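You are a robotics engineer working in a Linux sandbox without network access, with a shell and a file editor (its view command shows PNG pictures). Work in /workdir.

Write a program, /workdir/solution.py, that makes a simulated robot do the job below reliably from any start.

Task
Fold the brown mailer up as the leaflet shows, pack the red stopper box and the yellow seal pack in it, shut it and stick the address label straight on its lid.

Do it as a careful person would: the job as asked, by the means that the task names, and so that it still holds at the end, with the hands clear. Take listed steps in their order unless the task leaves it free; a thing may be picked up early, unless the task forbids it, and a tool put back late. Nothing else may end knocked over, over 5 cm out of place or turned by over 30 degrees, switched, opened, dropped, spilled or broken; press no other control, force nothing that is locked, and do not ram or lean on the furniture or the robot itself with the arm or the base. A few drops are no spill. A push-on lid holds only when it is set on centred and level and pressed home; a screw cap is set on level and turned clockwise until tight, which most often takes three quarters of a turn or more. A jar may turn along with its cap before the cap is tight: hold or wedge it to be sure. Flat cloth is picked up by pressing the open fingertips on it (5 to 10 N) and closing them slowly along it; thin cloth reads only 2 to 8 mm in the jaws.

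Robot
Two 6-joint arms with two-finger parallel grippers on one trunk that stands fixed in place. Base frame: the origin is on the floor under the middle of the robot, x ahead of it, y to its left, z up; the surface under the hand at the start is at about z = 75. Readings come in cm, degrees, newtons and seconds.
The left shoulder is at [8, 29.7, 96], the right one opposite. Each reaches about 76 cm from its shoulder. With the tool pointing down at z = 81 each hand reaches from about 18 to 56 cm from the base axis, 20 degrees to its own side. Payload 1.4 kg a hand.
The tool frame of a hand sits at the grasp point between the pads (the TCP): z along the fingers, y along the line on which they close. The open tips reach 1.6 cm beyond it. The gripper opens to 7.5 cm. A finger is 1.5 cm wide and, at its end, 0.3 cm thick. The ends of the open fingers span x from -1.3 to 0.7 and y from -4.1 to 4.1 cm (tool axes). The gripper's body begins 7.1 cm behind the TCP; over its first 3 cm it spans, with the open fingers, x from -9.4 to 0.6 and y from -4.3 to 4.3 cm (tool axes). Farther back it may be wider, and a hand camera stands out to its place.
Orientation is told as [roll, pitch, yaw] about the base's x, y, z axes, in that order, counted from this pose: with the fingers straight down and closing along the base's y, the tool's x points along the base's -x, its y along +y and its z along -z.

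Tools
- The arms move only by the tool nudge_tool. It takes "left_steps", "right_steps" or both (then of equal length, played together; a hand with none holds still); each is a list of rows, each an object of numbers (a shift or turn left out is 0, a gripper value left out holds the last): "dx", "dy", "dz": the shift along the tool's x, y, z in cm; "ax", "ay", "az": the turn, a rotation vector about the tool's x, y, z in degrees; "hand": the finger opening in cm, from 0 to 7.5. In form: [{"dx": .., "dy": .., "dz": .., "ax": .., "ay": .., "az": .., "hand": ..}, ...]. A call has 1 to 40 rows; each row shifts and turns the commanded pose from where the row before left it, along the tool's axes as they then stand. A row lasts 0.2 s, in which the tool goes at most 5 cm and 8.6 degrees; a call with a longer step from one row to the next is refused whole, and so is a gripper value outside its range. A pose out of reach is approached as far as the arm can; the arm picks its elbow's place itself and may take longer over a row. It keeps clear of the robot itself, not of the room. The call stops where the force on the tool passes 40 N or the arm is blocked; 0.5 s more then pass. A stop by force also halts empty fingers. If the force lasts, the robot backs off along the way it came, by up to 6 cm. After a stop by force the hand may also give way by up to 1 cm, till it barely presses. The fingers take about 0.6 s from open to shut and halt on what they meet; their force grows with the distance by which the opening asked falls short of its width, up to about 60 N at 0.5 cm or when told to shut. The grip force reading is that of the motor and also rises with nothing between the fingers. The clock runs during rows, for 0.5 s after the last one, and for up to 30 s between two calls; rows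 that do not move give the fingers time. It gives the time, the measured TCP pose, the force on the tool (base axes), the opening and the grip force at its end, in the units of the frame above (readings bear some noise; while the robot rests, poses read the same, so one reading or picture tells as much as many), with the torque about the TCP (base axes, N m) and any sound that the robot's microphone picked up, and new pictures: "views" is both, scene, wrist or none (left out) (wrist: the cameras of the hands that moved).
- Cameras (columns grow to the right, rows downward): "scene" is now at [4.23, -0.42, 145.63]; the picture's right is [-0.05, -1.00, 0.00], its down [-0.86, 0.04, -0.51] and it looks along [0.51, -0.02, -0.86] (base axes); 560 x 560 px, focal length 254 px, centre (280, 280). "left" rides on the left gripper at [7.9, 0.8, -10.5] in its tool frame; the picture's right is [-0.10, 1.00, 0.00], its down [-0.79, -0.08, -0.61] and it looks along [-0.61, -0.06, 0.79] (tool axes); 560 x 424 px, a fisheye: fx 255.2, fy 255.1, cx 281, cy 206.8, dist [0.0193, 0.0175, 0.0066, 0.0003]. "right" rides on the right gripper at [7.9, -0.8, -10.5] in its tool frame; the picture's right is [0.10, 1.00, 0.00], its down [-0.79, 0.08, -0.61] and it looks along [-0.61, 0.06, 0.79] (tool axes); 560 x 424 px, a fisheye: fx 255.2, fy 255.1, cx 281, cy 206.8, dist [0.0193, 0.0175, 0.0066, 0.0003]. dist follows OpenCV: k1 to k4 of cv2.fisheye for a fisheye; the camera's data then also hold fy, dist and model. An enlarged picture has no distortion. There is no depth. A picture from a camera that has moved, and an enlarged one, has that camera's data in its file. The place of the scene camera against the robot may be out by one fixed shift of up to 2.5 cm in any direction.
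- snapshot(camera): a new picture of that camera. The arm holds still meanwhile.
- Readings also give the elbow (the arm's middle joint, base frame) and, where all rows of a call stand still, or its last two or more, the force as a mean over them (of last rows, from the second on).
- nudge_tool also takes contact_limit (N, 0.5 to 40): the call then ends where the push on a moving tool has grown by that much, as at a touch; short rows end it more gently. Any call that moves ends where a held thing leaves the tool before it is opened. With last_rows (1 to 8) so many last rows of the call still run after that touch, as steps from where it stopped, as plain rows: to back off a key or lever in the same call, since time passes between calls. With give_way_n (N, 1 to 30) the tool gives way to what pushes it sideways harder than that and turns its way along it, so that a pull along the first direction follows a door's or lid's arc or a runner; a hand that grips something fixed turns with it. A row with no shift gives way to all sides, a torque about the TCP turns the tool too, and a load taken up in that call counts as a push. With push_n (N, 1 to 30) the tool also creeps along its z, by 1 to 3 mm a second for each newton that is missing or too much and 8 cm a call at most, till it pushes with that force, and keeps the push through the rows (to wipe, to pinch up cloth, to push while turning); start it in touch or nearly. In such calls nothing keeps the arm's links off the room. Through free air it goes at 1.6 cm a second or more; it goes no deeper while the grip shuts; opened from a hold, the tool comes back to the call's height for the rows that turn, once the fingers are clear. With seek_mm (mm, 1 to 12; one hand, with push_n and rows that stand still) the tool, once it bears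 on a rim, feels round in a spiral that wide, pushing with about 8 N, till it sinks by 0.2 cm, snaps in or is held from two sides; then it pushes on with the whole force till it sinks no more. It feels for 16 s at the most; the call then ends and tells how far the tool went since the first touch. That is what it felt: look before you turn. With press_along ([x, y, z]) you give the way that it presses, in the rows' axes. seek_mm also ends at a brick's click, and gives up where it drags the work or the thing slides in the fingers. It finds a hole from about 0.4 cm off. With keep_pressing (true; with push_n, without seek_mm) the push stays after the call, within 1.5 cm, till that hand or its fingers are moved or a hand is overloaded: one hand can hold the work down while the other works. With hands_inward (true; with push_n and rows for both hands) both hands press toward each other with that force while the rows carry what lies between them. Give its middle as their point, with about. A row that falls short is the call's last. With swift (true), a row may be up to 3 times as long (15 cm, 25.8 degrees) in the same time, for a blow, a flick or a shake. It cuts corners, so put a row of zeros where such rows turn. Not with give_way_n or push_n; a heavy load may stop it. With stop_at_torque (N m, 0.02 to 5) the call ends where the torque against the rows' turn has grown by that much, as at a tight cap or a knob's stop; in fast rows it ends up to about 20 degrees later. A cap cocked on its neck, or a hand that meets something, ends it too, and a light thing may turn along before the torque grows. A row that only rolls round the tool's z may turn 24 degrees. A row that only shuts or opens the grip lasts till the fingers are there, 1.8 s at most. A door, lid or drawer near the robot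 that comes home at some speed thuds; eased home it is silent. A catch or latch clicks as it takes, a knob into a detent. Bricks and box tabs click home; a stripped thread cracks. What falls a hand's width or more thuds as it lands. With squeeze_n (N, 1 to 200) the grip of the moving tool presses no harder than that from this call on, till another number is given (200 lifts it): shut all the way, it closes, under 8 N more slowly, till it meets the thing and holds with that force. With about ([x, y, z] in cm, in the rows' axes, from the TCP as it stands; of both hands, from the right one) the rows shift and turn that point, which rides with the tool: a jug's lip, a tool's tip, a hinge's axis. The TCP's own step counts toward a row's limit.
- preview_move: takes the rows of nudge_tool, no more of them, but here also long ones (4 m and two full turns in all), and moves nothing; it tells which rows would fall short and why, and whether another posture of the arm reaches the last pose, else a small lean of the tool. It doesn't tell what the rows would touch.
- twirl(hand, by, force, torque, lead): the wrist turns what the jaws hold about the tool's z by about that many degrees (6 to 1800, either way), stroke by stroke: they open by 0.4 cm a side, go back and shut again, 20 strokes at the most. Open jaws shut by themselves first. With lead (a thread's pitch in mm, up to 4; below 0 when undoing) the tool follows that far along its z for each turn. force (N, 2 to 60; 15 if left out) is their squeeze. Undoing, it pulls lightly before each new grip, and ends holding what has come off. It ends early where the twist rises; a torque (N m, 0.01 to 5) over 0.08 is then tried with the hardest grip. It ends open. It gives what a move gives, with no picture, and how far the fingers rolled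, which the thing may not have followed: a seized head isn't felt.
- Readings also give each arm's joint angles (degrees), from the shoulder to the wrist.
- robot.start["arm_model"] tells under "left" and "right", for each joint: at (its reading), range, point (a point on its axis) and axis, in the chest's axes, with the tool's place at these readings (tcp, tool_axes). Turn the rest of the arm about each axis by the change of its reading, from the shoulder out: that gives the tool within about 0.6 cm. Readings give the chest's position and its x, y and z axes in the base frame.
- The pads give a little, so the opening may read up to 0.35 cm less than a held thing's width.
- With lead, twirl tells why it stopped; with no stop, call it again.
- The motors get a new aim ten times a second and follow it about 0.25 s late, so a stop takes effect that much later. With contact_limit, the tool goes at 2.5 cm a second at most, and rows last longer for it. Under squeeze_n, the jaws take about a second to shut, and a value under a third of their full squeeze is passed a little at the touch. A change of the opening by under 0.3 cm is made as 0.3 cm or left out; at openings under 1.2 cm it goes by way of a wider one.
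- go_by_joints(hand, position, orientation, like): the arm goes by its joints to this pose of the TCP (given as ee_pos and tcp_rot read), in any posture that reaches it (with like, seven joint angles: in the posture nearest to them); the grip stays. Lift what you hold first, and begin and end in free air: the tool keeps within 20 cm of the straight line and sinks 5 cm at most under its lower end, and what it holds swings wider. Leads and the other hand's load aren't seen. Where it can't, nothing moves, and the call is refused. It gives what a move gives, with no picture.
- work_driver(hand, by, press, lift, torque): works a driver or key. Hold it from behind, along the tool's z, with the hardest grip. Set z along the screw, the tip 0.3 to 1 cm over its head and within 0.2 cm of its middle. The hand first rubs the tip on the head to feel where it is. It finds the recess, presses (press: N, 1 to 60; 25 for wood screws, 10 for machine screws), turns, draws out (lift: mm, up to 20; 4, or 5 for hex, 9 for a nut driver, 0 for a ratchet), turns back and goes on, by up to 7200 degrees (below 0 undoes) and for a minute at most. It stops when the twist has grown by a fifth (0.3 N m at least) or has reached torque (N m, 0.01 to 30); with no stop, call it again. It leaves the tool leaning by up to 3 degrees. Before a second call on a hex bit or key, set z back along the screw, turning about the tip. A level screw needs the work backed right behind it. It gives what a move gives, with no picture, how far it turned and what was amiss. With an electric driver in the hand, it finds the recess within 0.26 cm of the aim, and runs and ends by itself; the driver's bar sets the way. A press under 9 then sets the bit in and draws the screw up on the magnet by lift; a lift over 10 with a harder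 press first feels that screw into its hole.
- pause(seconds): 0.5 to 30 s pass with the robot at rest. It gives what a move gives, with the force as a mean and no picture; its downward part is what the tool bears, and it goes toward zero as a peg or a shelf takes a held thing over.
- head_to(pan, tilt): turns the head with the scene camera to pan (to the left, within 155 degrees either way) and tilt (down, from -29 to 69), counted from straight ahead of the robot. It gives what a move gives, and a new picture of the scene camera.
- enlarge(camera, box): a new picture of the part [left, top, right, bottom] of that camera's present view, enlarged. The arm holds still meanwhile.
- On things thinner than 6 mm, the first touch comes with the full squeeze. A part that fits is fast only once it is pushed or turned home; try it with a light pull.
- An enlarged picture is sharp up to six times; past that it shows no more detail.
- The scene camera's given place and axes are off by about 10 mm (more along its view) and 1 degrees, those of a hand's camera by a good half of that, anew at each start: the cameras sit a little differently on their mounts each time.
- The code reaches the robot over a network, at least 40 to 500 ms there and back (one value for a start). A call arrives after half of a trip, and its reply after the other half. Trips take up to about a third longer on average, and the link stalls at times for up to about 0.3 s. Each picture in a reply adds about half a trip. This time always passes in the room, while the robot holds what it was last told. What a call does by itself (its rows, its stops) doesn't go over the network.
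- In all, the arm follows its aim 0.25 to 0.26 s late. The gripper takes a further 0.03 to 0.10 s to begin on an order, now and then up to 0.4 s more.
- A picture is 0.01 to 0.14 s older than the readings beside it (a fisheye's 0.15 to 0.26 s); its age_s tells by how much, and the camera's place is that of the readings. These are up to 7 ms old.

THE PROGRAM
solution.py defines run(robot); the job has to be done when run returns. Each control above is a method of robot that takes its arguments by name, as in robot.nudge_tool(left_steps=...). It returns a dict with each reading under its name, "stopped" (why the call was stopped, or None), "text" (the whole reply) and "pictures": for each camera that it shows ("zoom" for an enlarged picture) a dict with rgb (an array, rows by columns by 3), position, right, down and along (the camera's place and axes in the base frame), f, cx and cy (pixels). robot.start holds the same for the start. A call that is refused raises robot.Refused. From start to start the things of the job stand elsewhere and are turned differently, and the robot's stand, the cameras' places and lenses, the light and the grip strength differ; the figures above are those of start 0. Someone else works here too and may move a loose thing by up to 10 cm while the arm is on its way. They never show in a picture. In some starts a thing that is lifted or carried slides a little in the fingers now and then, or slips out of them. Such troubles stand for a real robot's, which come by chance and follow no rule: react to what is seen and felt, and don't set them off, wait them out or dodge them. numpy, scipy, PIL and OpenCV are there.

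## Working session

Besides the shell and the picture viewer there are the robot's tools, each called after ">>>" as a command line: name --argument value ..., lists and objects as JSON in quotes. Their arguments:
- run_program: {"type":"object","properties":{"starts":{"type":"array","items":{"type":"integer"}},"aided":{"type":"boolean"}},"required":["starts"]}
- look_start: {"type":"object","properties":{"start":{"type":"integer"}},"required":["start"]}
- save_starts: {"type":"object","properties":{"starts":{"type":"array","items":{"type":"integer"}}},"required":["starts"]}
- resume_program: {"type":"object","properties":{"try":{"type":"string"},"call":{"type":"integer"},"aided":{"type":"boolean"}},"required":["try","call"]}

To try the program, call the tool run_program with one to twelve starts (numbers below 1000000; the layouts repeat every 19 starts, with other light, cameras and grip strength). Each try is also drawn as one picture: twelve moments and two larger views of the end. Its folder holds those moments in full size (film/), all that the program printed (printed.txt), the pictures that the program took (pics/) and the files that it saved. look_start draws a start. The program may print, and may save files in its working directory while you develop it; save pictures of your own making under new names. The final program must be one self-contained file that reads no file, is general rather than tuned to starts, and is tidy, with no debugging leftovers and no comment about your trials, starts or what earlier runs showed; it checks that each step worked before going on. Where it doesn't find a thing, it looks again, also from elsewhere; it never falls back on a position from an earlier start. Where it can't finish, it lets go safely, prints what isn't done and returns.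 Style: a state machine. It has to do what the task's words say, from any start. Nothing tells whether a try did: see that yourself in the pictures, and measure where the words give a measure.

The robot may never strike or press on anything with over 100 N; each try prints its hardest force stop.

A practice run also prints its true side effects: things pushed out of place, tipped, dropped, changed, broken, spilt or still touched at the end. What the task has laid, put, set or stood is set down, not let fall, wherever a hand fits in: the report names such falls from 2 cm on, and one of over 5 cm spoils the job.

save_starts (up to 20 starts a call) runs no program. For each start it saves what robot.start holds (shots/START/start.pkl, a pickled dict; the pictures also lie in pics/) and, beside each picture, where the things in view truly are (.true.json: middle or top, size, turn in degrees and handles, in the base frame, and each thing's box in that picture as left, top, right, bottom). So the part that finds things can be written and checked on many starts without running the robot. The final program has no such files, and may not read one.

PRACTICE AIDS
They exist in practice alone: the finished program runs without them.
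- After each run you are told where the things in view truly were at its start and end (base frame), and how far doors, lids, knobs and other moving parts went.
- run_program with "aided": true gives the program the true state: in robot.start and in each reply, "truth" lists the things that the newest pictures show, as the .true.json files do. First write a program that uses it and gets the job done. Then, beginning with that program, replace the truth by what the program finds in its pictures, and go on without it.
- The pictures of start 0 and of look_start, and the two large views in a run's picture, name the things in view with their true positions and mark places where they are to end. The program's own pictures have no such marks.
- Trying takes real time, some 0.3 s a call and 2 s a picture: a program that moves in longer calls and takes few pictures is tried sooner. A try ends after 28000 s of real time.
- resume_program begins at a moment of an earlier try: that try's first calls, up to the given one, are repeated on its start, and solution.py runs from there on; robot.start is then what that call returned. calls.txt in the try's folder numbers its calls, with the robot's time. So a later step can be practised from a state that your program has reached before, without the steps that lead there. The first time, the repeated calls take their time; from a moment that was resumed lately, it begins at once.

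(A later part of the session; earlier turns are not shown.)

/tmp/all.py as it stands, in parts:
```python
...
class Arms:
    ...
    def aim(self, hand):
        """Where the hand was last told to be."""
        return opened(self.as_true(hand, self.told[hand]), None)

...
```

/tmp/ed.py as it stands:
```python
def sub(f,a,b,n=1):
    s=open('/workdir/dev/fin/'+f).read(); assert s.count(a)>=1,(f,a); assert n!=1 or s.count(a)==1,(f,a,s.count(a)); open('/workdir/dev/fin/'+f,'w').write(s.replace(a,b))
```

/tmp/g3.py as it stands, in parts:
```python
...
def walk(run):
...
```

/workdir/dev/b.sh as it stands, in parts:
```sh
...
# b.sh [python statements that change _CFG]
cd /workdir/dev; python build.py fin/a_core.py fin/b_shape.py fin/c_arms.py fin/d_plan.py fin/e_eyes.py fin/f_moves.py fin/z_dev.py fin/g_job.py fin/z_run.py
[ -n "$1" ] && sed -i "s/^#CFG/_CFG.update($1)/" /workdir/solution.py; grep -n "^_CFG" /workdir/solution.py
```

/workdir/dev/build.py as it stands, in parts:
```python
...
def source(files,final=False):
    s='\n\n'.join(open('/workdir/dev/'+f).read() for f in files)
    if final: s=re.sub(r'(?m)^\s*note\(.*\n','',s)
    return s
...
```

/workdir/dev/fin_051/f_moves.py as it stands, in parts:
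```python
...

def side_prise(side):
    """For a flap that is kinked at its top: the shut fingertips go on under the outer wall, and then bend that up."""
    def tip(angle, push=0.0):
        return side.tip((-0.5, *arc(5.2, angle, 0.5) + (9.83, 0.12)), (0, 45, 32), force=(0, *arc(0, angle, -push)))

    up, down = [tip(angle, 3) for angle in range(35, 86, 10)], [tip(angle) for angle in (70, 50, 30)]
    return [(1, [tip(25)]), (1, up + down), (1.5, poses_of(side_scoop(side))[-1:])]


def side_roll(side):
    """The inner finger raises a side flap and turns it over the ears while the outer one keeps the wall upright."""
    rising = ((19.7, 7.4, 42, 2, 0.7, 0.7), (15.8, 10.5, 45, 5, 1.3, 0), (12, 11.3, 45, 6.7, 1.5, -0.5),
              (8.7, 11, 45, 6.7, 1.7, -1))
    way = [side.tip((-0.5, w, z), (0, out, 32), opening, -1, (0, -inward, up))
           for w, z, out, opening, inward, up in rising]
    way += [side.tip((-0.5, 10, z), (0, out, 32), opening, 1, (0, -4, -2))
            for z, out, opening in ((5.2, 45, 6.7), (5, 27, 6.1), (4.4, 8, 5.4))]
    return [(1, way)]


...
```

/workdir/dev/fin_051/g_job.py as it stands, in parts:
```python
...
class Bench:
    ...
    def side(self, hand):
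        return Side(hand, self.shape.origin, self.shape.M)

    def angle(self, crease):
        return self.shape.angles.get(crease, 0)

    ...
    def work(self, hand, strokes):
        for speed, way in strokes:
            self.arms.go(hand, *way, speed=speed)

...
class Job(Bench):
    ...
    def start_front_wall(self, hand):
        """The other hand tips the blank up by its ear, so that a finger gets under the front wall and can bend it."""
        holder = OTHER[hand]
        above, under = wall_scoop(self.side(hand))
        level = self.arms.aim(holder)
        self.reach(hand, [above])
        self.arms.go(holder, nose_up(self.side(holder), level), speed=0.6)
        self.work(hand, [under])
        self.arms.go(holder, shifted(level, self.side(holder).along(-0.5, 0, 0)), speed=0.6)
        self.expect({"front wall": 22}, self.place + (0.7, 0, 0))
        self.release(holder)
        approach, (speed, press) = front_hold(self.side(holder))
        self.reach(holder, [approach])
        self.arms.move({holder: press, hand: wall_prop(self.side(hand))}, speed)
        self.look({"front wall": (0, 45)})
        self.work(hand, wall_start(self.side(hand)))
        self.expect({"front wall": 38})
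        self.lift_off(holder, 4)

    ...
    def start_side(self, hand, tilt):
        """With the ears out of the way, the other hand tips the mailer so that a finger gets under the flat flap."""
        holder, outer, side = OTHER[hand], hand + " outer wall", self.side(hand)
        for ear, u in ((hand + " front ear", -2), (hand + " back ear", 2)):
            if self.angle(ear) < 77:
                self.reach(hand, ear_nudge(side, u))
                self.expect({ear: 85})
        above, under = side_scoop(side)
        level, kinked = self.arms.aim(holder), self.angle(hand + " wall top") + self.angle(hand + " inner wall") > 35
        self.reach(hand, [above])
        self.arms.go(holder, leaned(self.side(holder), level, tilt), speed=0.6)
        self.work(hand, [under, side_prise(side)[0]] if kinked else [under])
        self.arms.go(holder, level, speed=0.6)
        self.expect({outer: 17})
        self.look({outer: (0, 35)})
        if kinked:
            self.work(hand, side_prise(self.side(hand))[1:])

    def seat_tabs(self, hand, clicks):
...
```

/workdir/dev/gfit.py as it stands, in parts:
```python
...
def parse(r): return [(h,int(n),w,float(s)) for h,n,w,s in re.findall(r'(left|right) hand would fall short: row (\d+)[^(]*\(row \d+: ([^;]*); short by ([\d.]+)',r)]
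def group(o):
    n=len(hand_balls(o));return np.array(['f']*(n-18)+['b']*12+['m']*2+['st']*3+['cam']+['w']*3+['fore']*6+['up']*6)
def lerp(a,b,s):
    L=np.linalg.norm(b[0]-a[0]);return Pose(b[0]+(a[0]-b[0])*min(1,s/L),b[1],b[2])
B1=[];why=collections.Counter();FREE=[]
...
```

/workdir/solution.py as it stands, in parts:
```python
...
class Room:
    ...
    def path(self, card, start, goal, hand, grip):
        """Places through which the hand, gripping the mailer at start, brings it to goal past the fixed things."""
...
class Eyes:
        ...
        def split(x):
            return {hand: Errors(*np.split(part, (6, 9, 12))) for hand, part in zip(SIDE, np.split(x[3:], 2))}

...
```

```bash
cd /workdir/dev; cat > /tmp/p2.py <<'EOF'
exec(open('/tmp/ed.py').read())
s=open('/workdir/dev/fin/f_moves.py').read()
a=s.index('def side_prise');b=s.index('def side_roll')
open('/workdir/dev/fin/f_moves.py','w').write(s[:a]+s[b:])
sub('g_job.py','''        level, kinked = self.arms.aim(holder), self.angle(hand + " wall top") + self.angle(hand + " inner wall") > 35
''','''        level = self.arms.aim(holder)
''')
sub('g_job.py','''        self.work(hand, [under, side_prise(side)[0]] if kinked else [under])
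''','''        self.work(hand, [under])
''')
sub('g_job.py','''        if kinked:
            self.work(hand, side_prise(self.side(hand))[1:])
''','')
EOF
python /tmp/p2.py; grep -n 'prise\|kink' fin/*.py ideal.py | cut -c1-150; (timeout 200 python ideal.py 4 13 -x > /tmp/i1.txt 2>&1 &) ; timeout 200 python ideal.py 0 6 > /tmp/i2.txt 2>&1; sleep 3; tail -n 6 /tmp/i1.txt /tmp/i2.txt | cut -c1-200
```

```text
fin/z_run.py:52:        for k, spots in dict(kink=((41, 3, -19), (36, 0, -20), (41, -3, 9)), ear=((43, 5, -7), (37, -10, 8)), left=((42, -7, 11),), ri
fin/z_run.py:59:        if hand == 'right' and ('kink' in _HOOK or 'ear' in _HOOK):
fin/z_run.py:64:            if _HOOK.pop('kink', 0): s.expect({'right back ear': 85, 'right front ear': 85})
==> /tmp/i1.txt <==
     scoop right ('right', 35)
     injected
     label grasp 35 28 (6, 0.5)
Done. The label lies 0 degrees off straight, 0.0 cm from its mark.
     t 1046 calls 330 cpu 22 
== layout 13

==> /tmp/i2.txt <==
     preview -1.2
     preview -0.6
     aside red stopper box r(30, 0, 0, 10, 180) [20.7,21.5,-82.0] [34.0,20.0,20.3]
     label grasp 42 20 (3, -0.2)
Done. The label lies 0 degrees off straight, 0.0 cm from its mark.
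     t 890 calls 271 cpu 38 
```

```bash
cd /workdir/dev; python build.py fin/a_core.py fin/b_shape.py fin/c_arms.py fin/d_plan.py fin/e_eyes.py fin/f_moves.py fin/g_job.py --final; python /tmp/lint.py; grep -n 'note\|truth\|pickle\|open(' ../solution.py | head; wc ../solution.py; sed -n 1,45p ../solution.py; cat build.py
```

```text
2822 lines
unused []
undefined set()
  2821  16610 135309 ../solution.py
"""Fold the mailer, pack it, shut it and label it.

The cameras find the mailer by fitting a model of its hinged panels to their pictures. Each step is a set of strokes
given in the mailer's own axes, made at a place on the table where both arms have room. The state machine is the
class Job at the end of the file. Lengths are in cm, angles in degrees and forces in newtons.
"""
import contextlib
import functools
import itertools
import re
from collections import Counter, namedtuple

import cv2
import numpy as np
from scipy import ndimage
from scipy.optimize import least_squares
from scipy.spatial import cKDTree
from scipy.spatial.distance import cdist
from scipy.spatial.transform import Rotation
from scipy.special import expit


class Trouble(Exception):
    """A step did not go as it should."""


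class OutOfReach(Trouble):
    """The robot would not take a hand as far as it was asked to."""


# ---- Poses and kinematics ----

Pose = namedtuple("Pose", "p R opening", defaults=(None,))

SIDE = {"left": 1, "right": -1}
OTHER = {"left": "right", "right": "left"}
DOWN = np.diag([-1.0, 1.0, -1.0])
EX, EY, EZ = np.eye(3)


def vec(*a):
    return np.array(a, float)


def unit(v):
# build.py FILE ... [-o OUT] : concatenate; with --final strip the notes
import sys,re
def source(files,final=False):
    s='\n\n'.join(open('/workdir/dev/'+f).read() for f in files)
    if final: s=re.sub(r'(?m)^\s*note\(.*\n','',s)
    return s
if __name__=='__main__':
    s=source([a for a in sys.argv[1:] if a[0]!='-'],'--final' in sys.argv);compile(s,'s','exec');open('/workdir/solution.py','w').write(s);print(len(s.split('\n')),'lines')
```

```bash
cd /workdir/dev; tail -n 3 /tmp/i1.txt | cut -c1-160; grep -hn '^\s*note(' fin/[a-g]_*.py | sed 's/^[0-9]*: *//' | cut -c1-130; python - <<'EOF'
import ast,sys
sys.path.insert(0,'.')
from build import source
dev=ast.parse(source(['fin/%s.py'%f for f in 'a_core b_shape c_arms d_plan e_eyes f_moves g_job'.split()]))
class T(ast.NodeTransformer):
    def visit_Expr(s,n): return None if isinstance(n.value,ast.Call) and getattr(n.value.func,'id','')=='note' else n
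fin=ast.parse(open('/workdir/solution.py').read())
print('same',ast.dump(T().visit(dev))==ast.dump(fin))
for f in ast.walk(fin):
    if isinstance(f,ast.FunctionDef):
        st={n.id for n in ast.walk(f) if isinstance(n,ast.Name) and isinstance(n.ctx,ast.Store)}|{a.arg for a in f.args.args}
        ld={n.id for n in ast.walk(f) if isinstance(n,ast.Name) and isinstance(n.ctx,ast.Load)}
        if st-ld-{'_','self'}: print(f.name,st-ld-{'_','self'})
EOF
sed -n '/^class Job/,/def survey/p' ../solution.py; tail -n 8 ../solution.py
```

```text
     label grasp 35 28 (6, 0.5)
Done. The label lies 0 degrees off straight, 0.0 cm from its mark.
     t 1072 calls 340 cpu 50 
note("route", self.hand, len(best), round(least, 1)) if least > 0.3 else 0
note("make way", hand, axis, room.min())
note("anchored", hand, self.reading(hand).p - pose.p)
note("blank", worth, share_met(view, shape), shape.origin, rotvec(shape.M))
note("sight", hand, share_met(view, shape), rotvec(T), T @ (pose.p - shape.origin) + blank.origin - pose.p)
note("calibrated", hand, *errors, x[:3], np.abs(misfit(x)).max())
note("item", name, item.place, item.size[2], worth)
note("wrist", name, seen and seen.place, seen and seen.size[2], worth)
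note("label", worth, place, overlap)
note("  look", share, vec(*shape.origin[:2], heading(shape.M[:, 0])), *[f"{n} {shape.angles[n]:.0f}" for n in ranges])
note("below", name, item.place, off)
note("aside", name, choice, item.place, there and there.place)
note("==", name, self.visits[state], "t", self.arms.now["time"])
note("TROUBLE", trouble, "" if isinstance(trouble, Trouble) else __import__("traceback").format_exc())
note("stations", *self.stations.values())
note("shove", pair, goal)
note("stretch", stretch[-1], self.place - stretch[-1], *[self.arms.point(h, LOW_CORNER) - peg_spot(p, self.place) for h, p in zip(
note("seat", name, vec(along.min(), along.max(), across.min(), across.max()))
note("lid short", short, force)
note("lag", lid, off, extra)
note("on lid", u, v, askew, overlap)
note("label grasp", azimuth, pitch, spare)
note("pinch", bite - less, self.arms.opening("right"), self.arms.pose("right").p - pinch.p)
note("in hand", u, v, askew, overlap)
same False
class Job at the end of the file. Lengths are in cm, angles in degrees and forces in newtons.
"""
import contextlib
import functools
import itertools
import re
from collections import Counter, namedtuple

import cv2
import numpy as np
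from scipy import ndimage
from scipy.optimize import least_squares
from scipy.spatial import cKDTree
from scipy.spatial.distance import cdist
from scipy.spatial.transform import Rotation
from scipy.special import expit


class Trouble(Exception):
    """A step did not go as it should."""


class OutOfReach(Trouble):
    """The robot would not take a hand as far as it was asked to."""


# ---- Poses and kinematics ----

Pose = namedtuple("Pose", "p R opening", defaults=(None,))

SIDE = {"left": 1, "right": -1}
OTHER = {"left": "right", "right": "left"}
DOWN = np.diag([-1.0, 1.0, -1.0])
EX, EY, EZ = np.eye(3)


def vec(*a):
    return np.array(a, float)


def unit(v):
    return np.asarray(v, float) / np.linalg.norm(v)


def turn(axis, degrees):
    return cv2.Rodrigues(np.asarray(axis, float) * np.radians(degrees))[0]


def rotvec(R):
    return Rotation.from_matrix(R).as_rotvec(degrees=True)


def from_rotvec(v):
    return Rotation.from_rotvec(v, degrees=True).as_matrix()


def from_rpy(rpy):
    return Rotation.from_euler("xyz", rpy, degrees=True).as_matrix() @ DOWN


def heading(v):
    return np.degrees(np.arctan2(v[1], v[0]))


def wrap(a):
    return (a + 180.0) % 360.0 - 180.0


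def axes(z, x):
    """Tool axes with the fingers along z and the tool's x as near to x as can be."""
    z = unit(z)
    x = unit(np.asarray(x, float) - z * np.dot(x, z))
    return np.column_stack([x, np.cross(z, x), z])


JOINT_LOW = vec(-148, -88, 2, -88, 2, -118)
JOINT_HIGH = vec(76, 118, 175, 88, 178, 118)  # the trunk stops the first joint long before its limit


def joints_for(hand, p, R, skew=0):
    """Joint angles (less skew) that put the TCP at p with axes R, and the least room (degrees) to a limit."""
    s = SIDE[hand]
    w = p - 16.63 * R[:, 2] - 4.4 * R[:, 0] - vec(6, 30 * s, 96)
    az = np.arctan2(w[1], w[0])
    radial, lateral = vec(np.cos(az), np.sin(az), 0), vec(-np.sin(az), np.cos(az), 0)
    z = R[:, 2]
    q6 = np.arccos(np.clip(-s * z @ lateral, -1, 1))
    pitch = np.arctan2(z @ radial, z[2]) % (2 * np.pi)
    x0 = radial * np.cos(pitch) - EZ * np.sin(pitch)
    q7 = s * np.arctan2(-np.cross(x0, R[:, 0]) @ z, x0 @ R[:, 0])
    r, h = w @ radial - 2 - 7.4 * np.sin(pitch), w[2] - 7.4 * np.cos(pitch)
    upper, fore, bend = 26.4, np.hypot(24.5, 6), np.arctan2(6, 24.5)
    d = np.hypot(r, h)
    c = (d * d - upper ** 2 - fore ** 2) / (2 * upper * fore)
    elbow = np.arccos(np.clip(c, -1, 1))
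    q2 = np.arctan2(r, h) - np.arctan2(fore * np.sin(elbow), upper + fore * np.cos(elbow))
    q4 = elbow + bend
    q = np.degrees([-s * az, q2, q4, pitch - q2 - q4, q6, q7]) - skew
    room = min((q - JOINT_LOW).min(), (JOINT_HIGH - q).min(), (upper + fore - d) * 10)
    return q, room


def chain(hand, q):
    """Points on and axes of the six joints, and the TCP's place and axes."""
    s = SIDE[hand]
    steps = (vec(6, 30 * s, 96), vec(2, 0, 0), vec(0, 0, 26.4), vec(-6, 0, 24.5), vec(0, 0, 7.4), vec(0, 0, 0))
    hinges = (-s * EZ, EY, EY, EY, -s * EX, EY)
    p, R, points, dirs = np.zeros(3), np.eye(3), [], []
    for step, hinge, angle in zip(steps, hinges, q):
        p = p + R @ step
        points.append(p)
        dirs.append(R @ hinge)
        R = R @ turn(hinge, angle)
    return np.array(points), np.array(dirs), p + R @ vec(4.4, -16.63 * s, 0), R @ axes(-s * EY, EX)


def bent(hand, pose, turns):
    """Where the hand comes from pose if the arm's joints turn on by so many degrees."""
    q = joints_for(hand, pose.p, pose.R)[0]
    (p0, R0), (p1, R1) = chain(hand, q)[2:], chain(hand, q + turns)[2:]
    return Pose(pose.p + p1 - p0, R1 @ R0.T @ pose.R, pose.opening)


STIFFNESS = vec(80, 80, 80, 10, 10, 10)


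def pushing(hand, pose, force, point):
    """The pose to ask for, so that the soft arm stands at pose and pushes with force at point."""
    points, dirs = chain(hand, joints_for(hand, pose.p, pose.R)[0])[:2]
    return bent(hand, pose, np.degrees(np.cross(dirs, (point - points) / 100) @ force / STIFFNESS))


def swung(pose, centre, T):
    return Pose(centre + T @ (pose.p - centre), T @ pose.R, pose.opening)


def shifted(pose, shift):
    return pose._replace(p=pose.p + shift)


def opened(pose, opening):
    return pose._replace(opening=opening)


def backed(pose, distance):
    return shifted(pose, -distance * pose.R[:, 2])


def apart(a, b):
    """The distance and the angle between two poses."""
    return vec(np.linalg.norm(b.p - a.p), np.linalg.norm(rotvec(a.R.T @ b.R)))


def blend(a, b, shift_share, turn_share):
    return Pose(a.p + shift_share * (b.p - a.p), a.R @ from_rotvec(turn_share * rotvec(a.R.T @ b.R)), b.opening)


# ---- The shapes of the mailer and of the robot ----

TABLE = 75.0
DECK = (13.5, 84.0)
CARD = 0.25
TIP = vec(0, 0, 1.6)


def rectangle(u0, u1, v0, v1):
    return [(u0, v0), (u1, v0), (u1, v1), (u0, v1)]


def cut_out():
    """The blank's panels: parent, a point on the crease, its axis and the outline (u to the lid, v to the left)."""
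    tuck = [(25.24, 8.25), (29.6, 8.25), (31.15, 7.6), (31.8, 6.05)]
    ear = [(6.45, 9.48), (6.45, 14.75), (6.8, 15.1), (11.4, 15.1), (12.8, 12.65), (13, 9.48)]
    wing = [(13.5, 8.7), (14.1, 10.7), (15.3, 12.2), (16.9, 13.7), (18.6, 14.85), (22.4, 14.85), (24.55, 8.7)]
    panels = {
        "base": (None, (0, 0), EX, rectangle(-6.15, 6.15, -9.83, 9.83)),
        "front wall": ("base", (-6.15, 0), EY, rectangle(-13.15, -6.15, -9.48, 9.48)),
        "back wall": ("base", (6.15, 0), -EY, rectangle(6.15, 13.23, -9.48, 9.48)),
        "lid": ("back wall", (13.23, 0), -EY, rectangle(13.23, 25.24, -8.7, 8.7)),
        "tuck flap": ("lid", (25.24, 0), -EY, tuck + [(u, -v) for u, v in tuck[::-1]]),
    }
    for hand, s in SIDE.items():
        for name, parent, v0, outline in (
                ("front ear", "front wall", 9.48, [(-u, v) for u, v in ear]),
                ("back ear", "back wall", 9.48, ear),
                ("lid wing", "lid", 8.7, wing),
                ("outer wall", "base", 9.83, rectangle(-6.27, 6.27, 9.83, 16.92)),
                ("wall top", hand + " outer wall", 16.92, rectangle(-5.85, 5.85, 16.92, 17.6)),
                ("inner wall", hand + " wall top", 17.6, [(-5.85, 17.6), (5.85, 17.6), (5.55, 24.35), (-5.55, 24.35)])):
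            panels[f"{hand} {name}"] = (parent, (0, s * v0), s * EX, [(u, s * v) for u, v in outline])
    return {name: (parent, vec(*point, 0), axis, np.c_[outline, np.zeros(len(outline))])
            for name, (parent, point, axis, outline) in panels.items()}


PANELS = cut_out()


def fill(outline, step=1.2):
    """Points all over a flat outline."""
    low, high = outline.min(0), outline.max(0)
    grid = [(u, v, 0) for u in np.arange(low[0], high[0], step) for v in np.arange(low[1], high[1], step)]
    shape = outline[:, :2].astype(np.float32)
    inside = [p for p in grid if cv2.pointPolygonTest(shape, (float(p[0]), float(p[1])), False) > 0]
    rim = [np.linspace(a, b, int(np.linalg.norm(b - a) / step) + 2) for a, b in zip(outline, np.roll(outline, -1, 0))]
    return np.vstack([np.reshape(inside, (-1, 3))] + rim)


FILLED = {name: fill(panel[3]) for name, panel in PANELS.items()}


def placements(origin, M, angles):
    """For each panel, the turn and shift that take it from the flat blank into the room."""
    placed = {"base": (M, origin + M[:, 2] * CARD / 2)}
    for name, (parent, point, axis, _) in list(PANELS.items())[1:]:
        R, t = placed[parent]
        bend = turn(axis, angles.get(name, 0))
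        placed[name] = (R @ bend, t + R @ (point - bend @ point))
    return placed


def block_points(centre, yaw, size):
    """Points on the top and the sides of a block that stands on the table."""
    a, b, height = size
    top = fill(np.c_[rectangle(-a / 2, a / 2, -b / 2, b / 2), np.zeros(4)], 1.5)
    rim = top[(np.abs(top[:, 0]) > a / 2 - 0.01) | (np.abs(top[:, 1]) > b / 2 - 0.01)]
    points = np.vstack([top + EZ * height] + [rim + EZ * z for z in np.arange(1, height - 0.5, 1.5)])
    return points @ turn(EZ, yaw).T + vec(*centre[:2], TABLE)


@functools.lru_cache(maxsize=None)
def hand_balls(opening):
    """Balls (x, y, z, radius in tool axes) that cover the fingers, the body and the camera."""
    balls = []
    for s in (1, -1):
        for z, thick in ((1.2, 0.3), (0, 0.6), (-1.5, 0.9), (-3.2, 1.6), (-5, 2.4), (-7, 2.8)):
            radius = max(0.5, thick / 2)
            for x in np.linspace(0.6 - radius, z - 2.2 + radius, int((2.8 - z) / (1.6 * radius)) + 1):
                balls.append((x, s * (opening + thick) / 2, z, radius))
    balls += [(x, y, -9, 1.9) for x in np.linspace(-7.8, -1, 4) for y in (-2.8, 0, 2.8)]
    balls += [(-4.4, 0, z, 3.3) for z in (-12, -15)]
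    balls += [(2, 0, -11, 1), (4, 0, -11, 1), (6, 0, -11, 1), (8.8, 0, -11.6, 2.6)]
    return np.array(balls)


def arm_balls(hand, q, opening):
    """Centres and radii of balls that cover the hand, the wrist and the arm, in this order."""
    points, _, p, R = chain(hand, q)
    balls = hand_balls(round(opening, 1))
    links = [np.linspace(points[5], points[3], 3), np.linspace(points[3], points[2], 7)[1:],
             np.linspace(points[2], points[1], 7)[1:]]
    centres = np.vstack([p + balls[:, :3] @ R.T] + links)
    return centres, np.r_[balls[:, 3], [3.8] * 3, [3.7] * 12]


def pose_balls(hand, pose):
    return arm_balls(hand, joints_for(hand, pose.p, pose.R)[0], pose.opening or 0)


def gaps(a, b):
    """The distances between the balls of two sets."""
    return cdist(a[0], b[0]) - a[1][:, None] - b[1]


def room_between(a, b):
    """How much nearer the robot lets each ball of one arm come to each ball of the other."""
    room = gaps(a, b) - 1.1
    room[-13:] -= 1.3
    room[:, -13:] -= 1.3
    return room


def own_room(centres, radii, hand):
    """How much nearer the robot lets an arm's balls come to its deck, its shoulder and its own upper arm."""
    moving, size = centres[:-6], radii[:-6]
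    dx, dz = moving[:, 0] - DECK[0], moving[:, 2] - DECK[1]
    deck = np.hypot(np.maximum(dx, 0), np.maximum(dz, 0)) + np.minimum(np.maximum(dx, dz), 0) - size
    fixed = np.vstack([centres[-6:], vec(6, 30 * SIDE[hand], 88)])
    arm = cdist(moving[:-6], fixed).min(1) - size[:-6] - 3.7
    return min(deck[:-13].min() - 3.4, deck[-13:].min() - 2.4, arm.min() - 0.8)


class Obstacles:
    """What one arm has to keep clear of. Joint angles are those of the motors."""

    def __init__(self, arms, hand, points):
        self.hand, self.skew, self.offset = hand, arms.skew[hand], arms.offset[hand]
        self.tree, self.other_arm = cKDTree(points), arms.told_balls(OTHER[hand])

    def room(self, q, opening):
        centres, radii = arm_balls(self.hand, q + self.skew, opening)
        centres += self.offset
        things = (self.tree.query(centres, distance_upper_bound=12)[0] - radii).min()
        table = (centres[:, 2] - radii).min() - TABLE
        as_read = arm_balls(self.hand, q, opening)
        return min(things, table, room_between(as_read, self.other_arm).min() - 0.4, own_room(*as_read, self.hand), 8)

    def route(self, start, goal, opening, want=3.0):
        """Joint angles to pass on the way from start to goal, with the wanted room (cm) or as much as there is."""
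        ends = [(q, chain(self.hand, q), self.room(q, opening)) for q in (start, goal)]

        def pinch(a, b, give_up):
            worst = 0
            steps = np.linspace(a, b, int(np.abs(b - a).max() / 4) + 3)
            for q in steps[np.argsort(np.abs(np.linspace(-1, 1, len(steps))))]:
                need = min([want] + [room - 0.3 + np.abs(q - end).max() / 12 for end, _, room in ends])
                worst = max(worst, need - self.room(q, opening))
                if worst >= give_up:
                    break
            return worst

        best, least = [start, goal], pinch(start, goal, np.inf)
        chance = np.random.default_rng(0)
        for attempt in range(150):
            if least <= 0:
                break
            spread = 4 + attempt / 8
            vias = []
            for _, (_, _, p, R), _ in ends:
                shift = chance.normal(0, spread / 2, 3) + vec(0, SIDE[self.hand] * 0.4, 0.7) * spread
                q, room = joints_for(self.hand, p + shift - R[:, 2] * chance.uniform(0, spread), R)
                if room > 6 and chance.random() < 0.75:
                    vias.append(q)
            if len(vias) < 2 and attempt % 2:
                middle = np.mean([start, goal], 0) + chance.normal(0, 2 * spread, 6)
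                vias = [np.clip(middle, JOINT_LOW + (8, 8, 40, 8, 8, 8), JOINT_HIGH - 8)]
            route, worst = [start] + vias + [goal], 0
            for a, b in zip(route, route[1:]):
                worst = max(worst, pinch(a, b, least))
                if worst >= least:
                    break
            else:
                best, least = route, worst
        return best


# ---- Fitting the mailer's shape to a picture ----

NAMES = list(PANELS)
LOOK_ALIKE = NAMES.index("lid"), NAMES.index("tuck flap")  # the crease between these hardly shows


def creases_to(name):
    """The creases that lie between the base and a panel."""
< truncated lines 372-2007 >
...vec(*self.shape.origin[:2], heading(self.shape.M[:, 0]))

    def side(self, hand):
        return Side(hand, self.shape.origin, self.shape.M)

    def angle(self, crease):
        return self.shape.angles.get(crease, 0)

    def card(self):
        return card_points(self.shape.angles)

    def expect(self, angles=(), place=None):
        """Note what a move should have done to the mailer."""
        x, y, yaw = self.place if place is None else place
        self.shape = Shape(vec(x, y, TABLE), turn(EZ, yaw), {**self.shape.angles, **dict(angles)})

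    def look(self, ranges=()):
        """See where the mailer is, and how the creases stand that may be anywhere within ranges."""
        ranges, guess, fits = dict(ranges), self.shape, []
        for attempt, reach in enumerate((3, 12, 3)):
            if attempt == 2:
                guess = locate(self.eyes.wide(), self.shape, 24, range(-180, 180, 5))[1]
            points = self.card() @ guess.M.T + guess.origin
            low, high = points.min(0), points.max(0)
            view = self.eyes.close((low + high) / 2, (high - low).max() + 3 * reach + 4)
            shape = fit(view, guess, ranges, reach)
            fits.append((share_met(view, shape) - 0.1 * (attempt == 2), shape))
            if fits[-1][0] > 0.5:
                break
        share, shape = max(fits, key=lambda result: result[0])
        if share < 0.3:
            raise Trouble("the mailer does not look as it should")
        self.expect({name: shape.angles[name] for name in ranges}, vec(*shape.origin[:2], heading(shape.M[:, 0])))

    def confirm(self):
        """With a hand about to touch it, make sure that the mailer is still where it was."""
        before = self.place
        self.look()
        if not near(self.place, before, (1.2, 1.2, 4)):
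            raise Trouble("the mailer has been moved")

    def in_box(self, item):
        return near(self.side("left").local(put(np.zeros(3), item.place)), 0, (5, 8, 1))

    def find(self, name):
        """Look for an item. One that shows nowhere is taken to be where it was, if the mailer hides that place."""
        known = self.items.get(name)
        item = known and self.eyes.item_near(name, self.shape, known.place)
        item = item or self.eyes.search(self.eyes.find_item, name, self.shape) or self.peek(name)
        if not item and known and (self.in_box(known) or self.eyes.hidden(known, self.shape)):
            item = known
        if not item:
            raise Trouble(f"did not find the {name}")
        self.items[name] = item
        return item

    def peek(self, name):
        """Look for an item with the left hand's camera, which sees behind the mailer too."""
        item = None
        for spot, lean in LOOKOUTS:
            pose = Side.of("left", np.zeros(3)).tip(spot, lean)
            if not item and (self.room is None or self.room.admits("left", pose, 3)):
                self.travel("left", pose)
                item = self.eyes.item_from("left", name, self.shape)
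        self.park("left")
        return item

    def obstacles(self, but=None):
        if self.room is None:
            return UNSEEN
        things = [item_points(item) for name, item in self.items.items() if name != but]
        return np.vstack([put(self.card(), self.place), self.room.fixed] + things)

    def travel(self, hand, pose, *more, want=3.0, but=None):
        self.arms.go(hand, *self.arms.way_to(hand, pose, self.obstacles(but), want), *more)

    def work(self, hand, strokes):
        for speed, way in strokes:
            self.arms.go(hand, *way, speed=speed)

    def reach(self, hand, strokes, confirm=False):
        """Go through free air to where the strokes begin, and make them."""
        (speed, way), *rest = strokes
        if confirm or speed < 3:
            self.travel(hand, way[0])
            if confirm:
                self.confirm()
            self.work(hand, [(speed, way[1:])] * (len(way) > 1) + rest)
        else:
            self.travel(hand, *way)
            self.work(hand, rest)

    def together(self, strokes):
        """Both hands go to where their strokes begin, and make them in step."""
        for hand in SIDE:
            self.travel(hand, strokes[hand][0][1][0])
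        self.confirm()
        for (speed, left), (_, right) in zip(strokes["left"], strokes["right"]):
            self.arms.move({"left": left, "right": right}, speed)

    def park(self, *hands):
        for hand in hands or SIDE:
            if np.linalg.norm(self.arms.aim(hand).p - parking(hand).p) > 0.1:
                self.travel(hand, parking(hand))
            self.arms.anchor(hand)

    def check_hold(self, hand):
        if not 0.08 < self.arms.opening(hand) < 1.5:
            raise Trouble(f"the {hand} hand has no hold on the card")

    def take(self, hand, grip, squeeze=200, confirm=True):
        """Grip an upright part of the mailer from above. Gives the hand's pose."""
        self.reach(hand, [(3, from_above(grip))], confirm)
        self.arms.grip(hand, 0, squeeze)
        self.check_hold(hand)
        return opened(self.arms.pose(hand), 0)

    def release(self, hand, up=8.0, back=0.0):
        """Ease off, open the fingers and draw them away."""
        pose = self.arms.pose(hand)
        self.arms.go(hand, pose, speed=1)
        self.arms.grip(hand, 3)
        self.arms.withdraw(hand, shifted(backed(pose, back), up * EZ), speed=2)

    def lift_off(self, hand, up=9.0):
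        pose = self.arms.pose(hand)
        self.arms.withdraw(hand, pose, shifted(pose, up * EZ), speed=2)

    def carry(self, hand, goal):
        aim = self.arms.aim(hand)
        self.arms.go(hand, *[carried(aim, self.place, place) for place in between(self.place, goal)[1:]], speed=1.5)
        self.expect(place=goal)
        self.check_hold(hand)

    def haul(self, hand, grip, goal, squeeze=200):
        """Take hold of the mailer and slide it to goal. The hand keeps its hold."""
        places = [] if near(self.place, goal, (1, 1, 3)) else self.room.path(self.card(), self.place, goal, hand, grip)
        self.take(hand, grip, squeeze)
        for place in places:
            self.carry(hand, place)
        self.look()
        for _ in range(2):
            if near(self.place, goal, (1, 1, 3)):
                break
            self.carry(hand, goal)
            self.look()

    def haul_by_ear(self, hand, lean, goal):
        """Haul by a back ear. Where that grip is out of reach, another one first brings the mailer nearer."""
        for first, first_lean in [(hand, lean), *itertools.product((hand, OTHER[hand]), (25, 35, 8, 42))]:
            if self.room.allows([Need(first, from_above(ear_grip(self.side(first), first_lean)))]):
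                break
        else:
            first, first_lean = hand, lean
        self.haul(first, ear_grip(self.side(first), first_lean), goal)
        if (first, first_lean) != (hand, lean):
            self.release(first)
            if first != hand:
                self.park(first)
            self.haul(hand, ear_grip(self.side(hand), lean), goal)

    def check_below(self, name, hand):
        """The item as the hand over it sees it. If it does not, the scene camera has to show it there twice."""
        item = self.items[name]
        seen = self.eyes.item_from(hand, name, self.shape, item)
        if not seen:
            if not near(self.unseen.get(name, np.zeros(3)), item.place, (1, 1, 5)):
                self.unseen[name] = item.place
                raise Trouble(f"the {name} is not under the hand")
            return item
        M = turn(EZ, item.place[2])
        off = (seen.place - item.place) @ M
        off[2] = wrap(2 * off[2]) / 2
        if seen.size != item.size or not near(off, 0, (3, 3, 12)):
            self.items[name] = seen
            raise Trouble(f"the {name} has been moved")
        # The camera looks along the item at a slant, and so judges that way least well.
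        return item._replace(place=item.place + M @ (off * (0.7, 1, 1)))

    def grasp_for(self, name, choices, hands):
        """A hand and a grasp for an item, but none that has failed where it lies now."""
        item = self.items[name]
        failed = [grasp for place, grasp in self.attempts if near(place[:2], item.place[:2], 1)]
        return find_grasp(self.room, item, self.obstacles(name), [g for g in choices if g not in failed], hands)

    def pick(self, name, hand, grasp):
        above = shifted(taking(grasp, self.items[name].place), HOVER)
        self.attempts.append((self.items[name].place, grasp))
        self.travel(hand, above)
        slack = self.arms.settle(hand, above.p)
        item = self.check_below(name, hand)
        pose = taking(grasp, item.place)
        if apart(shifted(pose, HOVER), above)[0] > 0.4:
            self.arms.go(hand, shifted(pose, slack + HOVER), speed=1)
            slack = self.arms.settle(hand, pose.p + HOVER)
        self.arms.go(hand, shifted(pose, slack), speed=1)
        if self.arms.pose(hand).p[2] > pose.p[2] + 1.3:
            raise Trouble(f"a finger came down on something beside the {name}")
        self.arms.settle(hand, pose.p, 1)
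        self.arms.grip(hand, 0, 25)
        if abs(self.arms.opening(hand) + 0.15 - item.size[1]) > 0.6:
            raise Trouble(f"did not get the {name} squarely")
        self.load = name, hand, grasp
        self.attempts.pop()
        self.arms.withdraw(hand, opened(shifted(pose, 5.5 * EZ), 0), speed=1)

    def check_load(self):
        name, hand, _ = self.load
        if self.arms.opening(hand) < self.items[name].size[1] - 1:
            self.load = None
            raise Trouble(f"the {name} slipped out of the fingers")

    def set_down(self, place, heights, floor=0.0):
        """Lower the carried item onto place, by way of these heights, and open the fingers."""
        name, hand, grasp = self.load
        self.check_load()
        slack = self.arms.settle(hand, setting(grasp, place, heights[0]).p)
        for height in heights[1:]:
            pose = setting(grasp, place, height)
            self.arms.go(hand, shifted(pose, slack), speed=1)
            if self.arms.pose(hand).p[2] > pose.p[2] + 1.3:
                self.arms.go(hand, setting(grasp, place, heights[0]), speed=1)
                raise Trouble(f"the {name} met something on its way down")
        self.check_load()
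        self.arms.settle(hand, setting(grasp, place, floor + 0.05).p, 2)
        self.arms.grip(hand, min(7.5, self.items[name].size[1] + (0.7 if floor else 2)))
        self.items[name], self.load = self.items[name]._replace(place=place), None

    def set_on_table(self, place):
        name, hand, grasp = self.load
        self.travel(hand, setting(grasp, place, 5.5), want=5.5, but=name)
        self.set_down(place, (5.5, 0.7))
        self.arms.withdraw(hand, shifted(self.arms.aim(hand), 5.5 * EZ), speed=1.5)

    def put_aside(self, name, busy):
        """Move an item off the busy points, to where it is easy to see and take. Tells whether there was a way to."""
        item, other = (self.items[key] for key in sorted(SIZES, key=lambda key: key != name))
        choice = self.grasp_for(name, GRASPS, SIDE)
        box = put(card_points(OPEN_BOX), self.stations["lid"])
        there = choice and (spare_place(self.room, item, other, choice, np.vstack([busy, self.eyes.shadow(box)]), box)
                            or spare_place(self.room, item, other, choice, busy, box))
        if not there:
            return False
        self.pick(name, *choice)
        self.set_on_table(there.place)
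        self.moved.add(name)
        self.park()
        return True

    def clear(self, places):
        """Put aside the items that lie where the mailer will pass."""
        busy = np.vstack([self.zone, sweep(self.card()[::3], [self.place, *places])])
        tree = cKDTree(busy[:, :2])
        for name in SIZES:
            if tree.query(item_points(self.find(name))[:, :2])[0].min() < (0.3 if name in self.moved else 1.5):
                self.put_aside(name, np.vstack([busy, put(FLAT, self.stations["back ears"])]))

    def let_go(self):
        """After trouble: put back what is carried, free the fingers and take the hands away."""
        def ease_off(hand):
            self.arms.go(hand, self.arms.pose(hand), speed=1)

        def open_up(hand):
            if self.arms.opening(hand) > 0.015 and not (self.label and hand == "right"):
                self.arms.grip(hand, min(7.5, self.arms.opening(hand) + 2))

        def back_off(hand):
            pose = self.arms.pose(hand)
            self.arms.go(hand, backed(pose, 3), shifted(backed(pose, 5), 4 * EZ), speed=1)

        busy = [hand for hand in ("right", "left") if np.linalg.norm(self.arms.pose(hand).p - parking(hand).p) > 3]
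        steps = [lambda: self.load and self.set_on_table(self.items[self.load[0]].place)]
        steps += [functools.partial(step, hand) for step in (ease_off, open_up, back_off, self.park) for hand in busy]
        for step in steps:
            try:
                step()
            except Trouble as trouble:
                print("While letting go:", trouble)
        self.load = None


class Job(Bench):
    """The state machine.

    A state starts with the hands parked. It looks whether its step is done and, if so, gives the next state.
    If not, it does the step and gives itself, so that the result is checked.
    """

    STATES = {  # what each state sees to, and how often it may be entered
        "survey": ("finding the things", 4),
        "fold_back_ears": ("the back ears", 16),
        "raise_front_wall": ("the front wall", 7),
        "fold_front_ears": ("the front ears", 8),
        "roll_left_side": ("the back and left walls", 7),
        "roll_right_side": ("the right wall", 6),
        "pack": ("packing", 14),
        "shut_lid": ("shutting the lid", 7),
        "stick_label": ("the label", 6),
    }

    def __init__(self, robot):
        super().__init__(robot)
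        self.visits, self.latched, self.bad_notches = Counter(), set(), None

    def run(self):
        state = self.survey
        while state:
            name = state.__name__
            self.visits[state] += 1
            if self.visits[state] > self.STATES[name][1]:
                self.give_up(name)
                return
            try:
                self.park()
                state = state()
            except (Trouble, *FAILED_FITS) as trouble:
                print(f"Trouble in {name}: {trouble}")
                self.let_go()

    def give_up(self, name):
        self.let_go()
        undone = list(self.STATES.values())[list(self.STATES).index(name):]
        print("Not done:", "; ".join(step for step, _ in undone))

    def survey(self):
            return held
        # The label droops, so its picture overstates how deep it sits.
        return Held(held.axes @ turn(EZ, askew), (held.tip - vec(0.6 * u, v, 0)) @ turn(EZ, askew))


def run(robot):
    job = Job(robot)
    job.run()
```

>>> run_program --starts '[1521,1522,1523,1525,1526,1528,1529,1530,1532,1533,1535,1536]'

```text
start 1521: the program ran to its end; ended at 882 s after 367 calls; force stops 0; side effects: none; picture: runs/052_start1521/film.png
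truly, at the start (base frame, cm): brown mailer middle [42.8, 10.3, 75.1], turned -58.0 degrees; red stopper box middle [39.3, 44.2, 76.4], turned 102.0 degrees; brown mailer inside top [43.1, 10.5, 75.3], turned -58.0 degrees; yellow seal pack middle [56.3, 44.5, 75.9], turned 173.0 degrees; address label middle [57.1, -29.1, 82.5], turned -114.0 degrees; brown mailer left wall top middle [33.6, 25.0, 75.1], turned to 0.0 degrees (shut 90.0, open 0.0); brown mailer left inner wall middle [31.6, 28.2, 75.1], turned to 0.0 degrees (shut 90.0, open 0.0); brown mailer left outer wall middle [35.7, 21.7, 75.1], turned to 0.0 degrees (shut 90.0, open 0.0); brown mailer left front ear middle [28.2, 15.6, 75.1], turned to -0.0 degrees (shut 90.0, open 0.0); brown mailer front wall middle [34.6, 5.2, 75.1], turned to 0.0 degrees (shut 90.0, open 0.0); brown mailer left back ear middle [44.4, 25.8, 75.1], turned to 0.0 degrees (shut 90.0, open 0.0); brown mailer right front ear middle [41.2, -5.1, 75.1], turned to -0.0 degrees (shut 90.0, open 0.0); brown mailer back wall middle [51.0, 15.5, 75.1], turned to -0.0 degrees (shut 90.0, open 0.0); brown mailer left lid wing middle [53.1, 30.2, 75.1], turned to 0.0 degrees (shut 90.0, open 0.0); brown mailer right outer wall middle [49.9, -1.0, 75.1], turned to 0.0 degrees (shut 90.0, open 0.0); brown mailer right wall top middle [52.0, -4.3, 75.1], turned to 0.0 degrees (shut 90.0, open 0.0)
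truly, at the end (base frame, cm): brown mailer middle [40.0, 6.6, 75.1], turned -87.0 degrees; red stopper box middle [40.2, 9.8, 76.7], turned 1.0 degrees; address label middle [41.0, 5.0, 82.2], turned -87.0 degrees; brown mailer left wall top middle [39.5, 16.1, 82.3], turned to 84.0 degrees (shut 90.0, open 0.0); brown mailer left outer wall middle [39.4, 16.5, 78.7], turned to 89.6 degrees (shut 90.0, open 0.0); brown mailer left inner wall middle [39.5, 15.8, 78.8], turned to 95.4 degrees (shut 90.0, open 0.0); brown mailer left lid wing middle [39.6, 15.4, 79.4], turned to 89.2 degrees (shut 90.0, open 0.0); red scrap tray middle [51.5, -52.0, 76.7], turned -90.0 degrees; brown mailer front wall middle [33.8, 6.3, 78.7], turned to 89.3 degrees (shut 90.0, open 0.0); brown mailer tuck flap middle [34.1, 6.3, 78.6], turned to 88.5 degrees (shut 90.0, open 0.0); brown mailer lid middle [40.0, 6.6, 82.0], turned to 91.2 degrees (shut 90.0, open 0.0); brown mailer right wall top middle [40.6, -2.9, 82.3], turned to 88.0 degrees (shut 90.0, open 0.0)
truly, parts that move: brown mailer left wall top turns from 90 (shut) to 0 (open) degrees: 0 at the start, 0 to 99.5 on the way, 84 at the end; brown mailer left inner wall turns from 90 (shut) to 0 (open) degrees: 0 at the start, 0 to 110 on the way, 95.4 at the end; brown mailer left outer wall turns from 90 (shut) to 0 (open) degrees: 0 at the start, -0.4 to 90.3 on the way, 89.6 at the end; brown mailer left front ear turns from 90 (shut) to 0 (open) degrees: -0 at the start, -76.1 to 157.8 on the way, 89.6 at the end; brown mailer front wall turns from 90 (shut) to 0 (open) degrees: 0 at the start, 0 to 160.7 on the way, 89.3 at the end; brown mailer left back ear turns from 90 (shut) to 0 (open) degrees: 0 at the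 start, 0 to 172 on the way, 89.6 at the end; brown mailer right front ear turns from 90 (shut) to 0 (open) degrees: -0 at the start, -76.1 to 157.2 on the way, 89.5 at the end; brown mailer back wall turns from 90 (shut) to 0 (open) degrees: -0 at the start, -0.8 to 91.1 on the way, 91 at the end
Done. The label lies 0 degrees off straight, 0.6 cm from its mark.

start 1522: the program ran to its end; ended at 890 s after 417 calls; force stops 0; side effects: none; picture: runs/052_start1522/film.png
truly, at the start (base frame, cm): brown mailer middle [41.4, 2.8, 75.1], turned -109.0 degrees; red stopper box middle [23.8, 29.3, 76.4], turned -47.0 degrees; brown mailer inside top [41.8, 2.7, 75.3], turned -109.0 degrees; yellow seal pack middle [39.1, 32.8, 75.9], turned -15.0 degrees; address label middle [33.8, -35.4, 82.5], turned -60.0 degrees; brown mailer right front ear middle [28.5, -5.7, 75.1], turned to -0.0 degrees (shut 90.0, open 0.0); brown mailer right outer wall middle [37.2, -9.9, 75.1], turned to 0.0 degrees (shut 90.0, open 0.0); brown mailer left front ear middle [36.3, 17.5, 75.1], turned to -0.0 degrees (shut 90.0, open 0.0); brown mailer right wall top middle [35.9, -13.5, 75.1], turned to 0.0 degrees (shut 90.0, open 0.0); brown mailer right inner wall middle [34.7, -17.2, 75.1], turned to 0.0 degrees (shut 90.0, open 0.0); brown mailer left outer wall middle [45.7, 15.5, 75.1], turned to 0.0 degrees (shut 90.0, open 0.0); brown mailer left wall top middle [47.0, 19.2, 75.1], turned to 0.0 degrees (shut 90.0, open 0.0); brown mailer front wall middle [32.3, 5.9, 75.1], turned to 0.0 degrees (shut 90.0, open 0.0); brown mailer right back ear middle [46.6, -11.8, 75.1], turned to 0.0 degrees (shut 90.0, open 0.0); brown mailer left inner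 wall middle [48.2, 22.8, 75.1], turned to 0.0 degrees (shut 90.0, open 0.0); brown mailer back wall middle [50.6, -0.3, 75.1], turned to -0.0 degrees (shut 90.0, open 0.0)
truly, at the end (base frame, cm): brown mailer middle [41.2, 8.8, 75.1], turned -83.0 degrees; red stopper box middle [41.4, 12.2, 76.7], turned 6.0 degrees; address label middle [42.6, 6.8, 82.3], turned -82.0 degrees; label feeder middle [37.3, -33.3, 78.7], turned -60.0 degrees; brown mailer left wall top middle [40.0, 18.2, 82.3], turned to 84.5 degrees (shut 90.0, open 0.0); brown mailer left front ear middle [36.6, 17.8, 78.6], turned to 89.6 degrees (shut 90.0, open 0.0); brown mailer left outer wall middle [40.0, 18.5, 78.7], turned to 89.6 degrees (shut 90.0, open 0.0); brown mailer left inner wall middle [40.1, 17.8, 78.8], turned to 95.0 degrees (shut 90.0, open 0.0); brown mailer left lid wing middle [40.2, 17.4, 79.4], turned to 89.1 degrees (shut 90.0, open 0.0); red scrap tray middle [41.5, -62.0, 76.7], turned -90.0 degrees; brown mailer front wall middle [35.1, 8.0, 78.7], turned to 89.3 degrees (shut 90.0, open 0.0); brown mailer tuck flap middle [35.4, 8.0, 78.6], turned to 88.5 degrees (shut 90.0, open 0.0); brown mailer lid middle [41.2, 8.8, 82.0], turned to 91.2 degrees (shut 90.0, open 0.0); brown mailer back wall middle [47.3, 9.5, 78.7], turned to 91.0 degrees (shut 90.0, open 0.0)
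truly, parts that move: brown mailer right front ear turns from 90 (shut) to 0 (open) degrees: -0 at the start, -76.9 to 158.4 on the way, 89.6 at the end; brown mailer right outer wall turns from 90 (shut) to 0 (open) degrees: 0 at the start, -0.6 to 90.3 on the way, 89.7 at the end; brown mailer left front ear turns from 90 (shut) to 0 (open) degrees: -0 at the start, -76.9 to 158.8 on the way, 89.6 at the end; brown mailer right wall top turns from 90 (shut) to 0 (open) degrees: 0 at the start, 0 to 99.2 on the way, 82.9 at the end; brown mailer right inner wall turns from 90 (shut) to 0 (open) degrees: 0 at the start, 0 to 108.2 on the way, 96.5 at the end; brown mailer left outer wall turns from 90 (shut) to 0 (open) degrees: 0 at the start, -0.5 to 90.3 on the way, 89.6 at the end; brown mailer left wall top turns from 90 (shut) to 0 (open) degrees: 0 at the start, 0 to 99.6 on the way, 84.5 at the end; brown mailer front wall turns from 90 (shut) to 0 (open) degrees: 0 at the start, 0 to 161 on the way, 89.3 at the end
Done. The label lies 1 degrees off straight, 1.0 cm from its mark.

start 1523: the program ran to its end; ended at 918 s after 410 calls; force stops 0; side effects: none; picture: runs/052_start1523/film.png
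truly, at the start (base frame, cm): brown mailer middle [44.3, 1.6, 75.1], turned 158.0 degrees; red stopper box middle [55.6, 21.3, 76.4], turned -169.0 degrees; brown mailer inside top [44.1, 1.2, 75.3], turned 158.0 degrees; yellow seal pack middle [39.7, 36.7, 75.9], turned 28.0 degrees; address label middle [55.5, -36.0, 82.5], turned -112.0 degrees; brown mailer right back ear middle [29.3, -2.7, 75.1], turned to 0.0 degrees (shut 90.0, open 0.0); brown mailer right lid wing middle [26.5, -12.0, 75.1], turned to 0.0 degrees (shut 90.0, open 0.0); brown mailer right wall top middle [28.2, 8.1, 75.1], turned to 0.0 degrees (shut 90.0, open 0.0); brown mailer right front ear middle [36.5, 15.1, 75.1], turned to -0.0 degrees (shut 90.0, open 0.0); brown mailer right inner wall middle [24.7, 9.5, 75.1], turned to 0.0 degrees (shut 90.0, open 0.0); brown mailer right outer wall middle [31.8, 6.6, 75.1], turned to 0.0 degrees (shut 90.0, open 0.0); brown mailer back wall middle [40.6, -7.4, 75.1], turned to -0.0 degrees (shut 90.0, open 0.0); brown mailer lid middle [37.0, -16.2, 75.1], turned to -0.0 degrees (shut 90.0, open 0.0); brown mailer tuck flap middle [33.6, -24.7, 75.1], turned to -0.0 degrees (shut 90.0, open 0.0); brown mailer front wall middle [47.9, 10.6, 75.1], turned to 0.0 degrees (shut 90.0, open 0.0); brown mailer left lid wing middle [47.5, -20.5, 75.1], turned to 0.0 degrees (shut 90.0, open 0.0)
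truly, at the end (base frame, cm): brown mailer middle [42.2, 7.9, 75.1], turned -86.0 degrees; red stopper box middle [42.8, 10.9, 76.7], turned -175.0 degrees; address label middle [43.1, 6.1, 82.2], turned -85.0 degrees; brown mailer left wall top middle [41.6, 17.4, 82.3], turned to 80.6 degrees (shut 90.0, open 0.0); brown mailer left outer wall middle [41.6, 17.8, 78.7], turned to 89.7 degrees (shut 90.0, open 0.0); brown mailer left inner wall middle [41.6, 17.0, 78.9], turned to 98.7 degrees (shut 90.0, open 0.0); brown mailer left lid wing middle [41.8, 16.7, 79.4], turned to 89.2 degrees (shut 90.0, open 0.0); red scrap tray middle [46.5, -62.0, 76.7], turned -90.0 degrees; brown mailer front wall middle [36.0, 7.5, 78.7], turned to 89.3 degrees (shut 90.0, open 0.0); brown mailer tuck flap middle [36.3, 7.5, 78.6], turned to 88.5 degrees (shut 90.0, open 0.0); brown mailer lid middle [42.2, 7.9, 82.0], turned to 91.2 degrees (shut 90.0, open 0.0); label feeder middle [59.2, -37.4, 78.7], turned -112.0 degrees
truly, parts that move: brown mailer right back ear turns from 90 (shut) to 0 (open) degrees: 0 at the start, 0 to 169 on the way, 89.6 at the end; brown mailer right lid wing turns from 90 (shut) to 0 (open) degrees: 0 at the start, 0 to 93.5 on the way, 89.2 at the end; brown mailer right wall top turns from 90 (shut) to 0 (open) degrees: 0 at the start, 0 to 99.6 on the way, 85.2 at the end; brown mailer right front ear turns from 90 (shut) to 0 (open) degrees: -0 at the start, -75.6 to 158.2 on the way, 89.5 at the end; brown mailer right inner wall turns from 90 (shut) to 0 (open) degrees: 0 at the start, 0 to 110.3 on the way, 94.2 at the end; brown mailer right outer wall turns from 90 (shut) to 0 (open) degrees: 0 at the start, -0.2 to 90.3 on the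 way, 89.6 at the end; brown mailer back wall turns from 90 (shut) to 0 (open) degrees: -0 at the start, -1.4 to 91.1 on the way, 91 at the end; brown mailer lid turns from 90 (shut) to 0 (open) degrees: -0 at the start, -1.2 to 91.2 on the way, 91.2 at the end
Done. The label lies 1 degrees off straight, 0.6 cm from its mark.

start 1525: the program ran to its end; ended at 774 s after 389 calls; force stops 0; side effects: none; picture: runs/052_start1525/film.png
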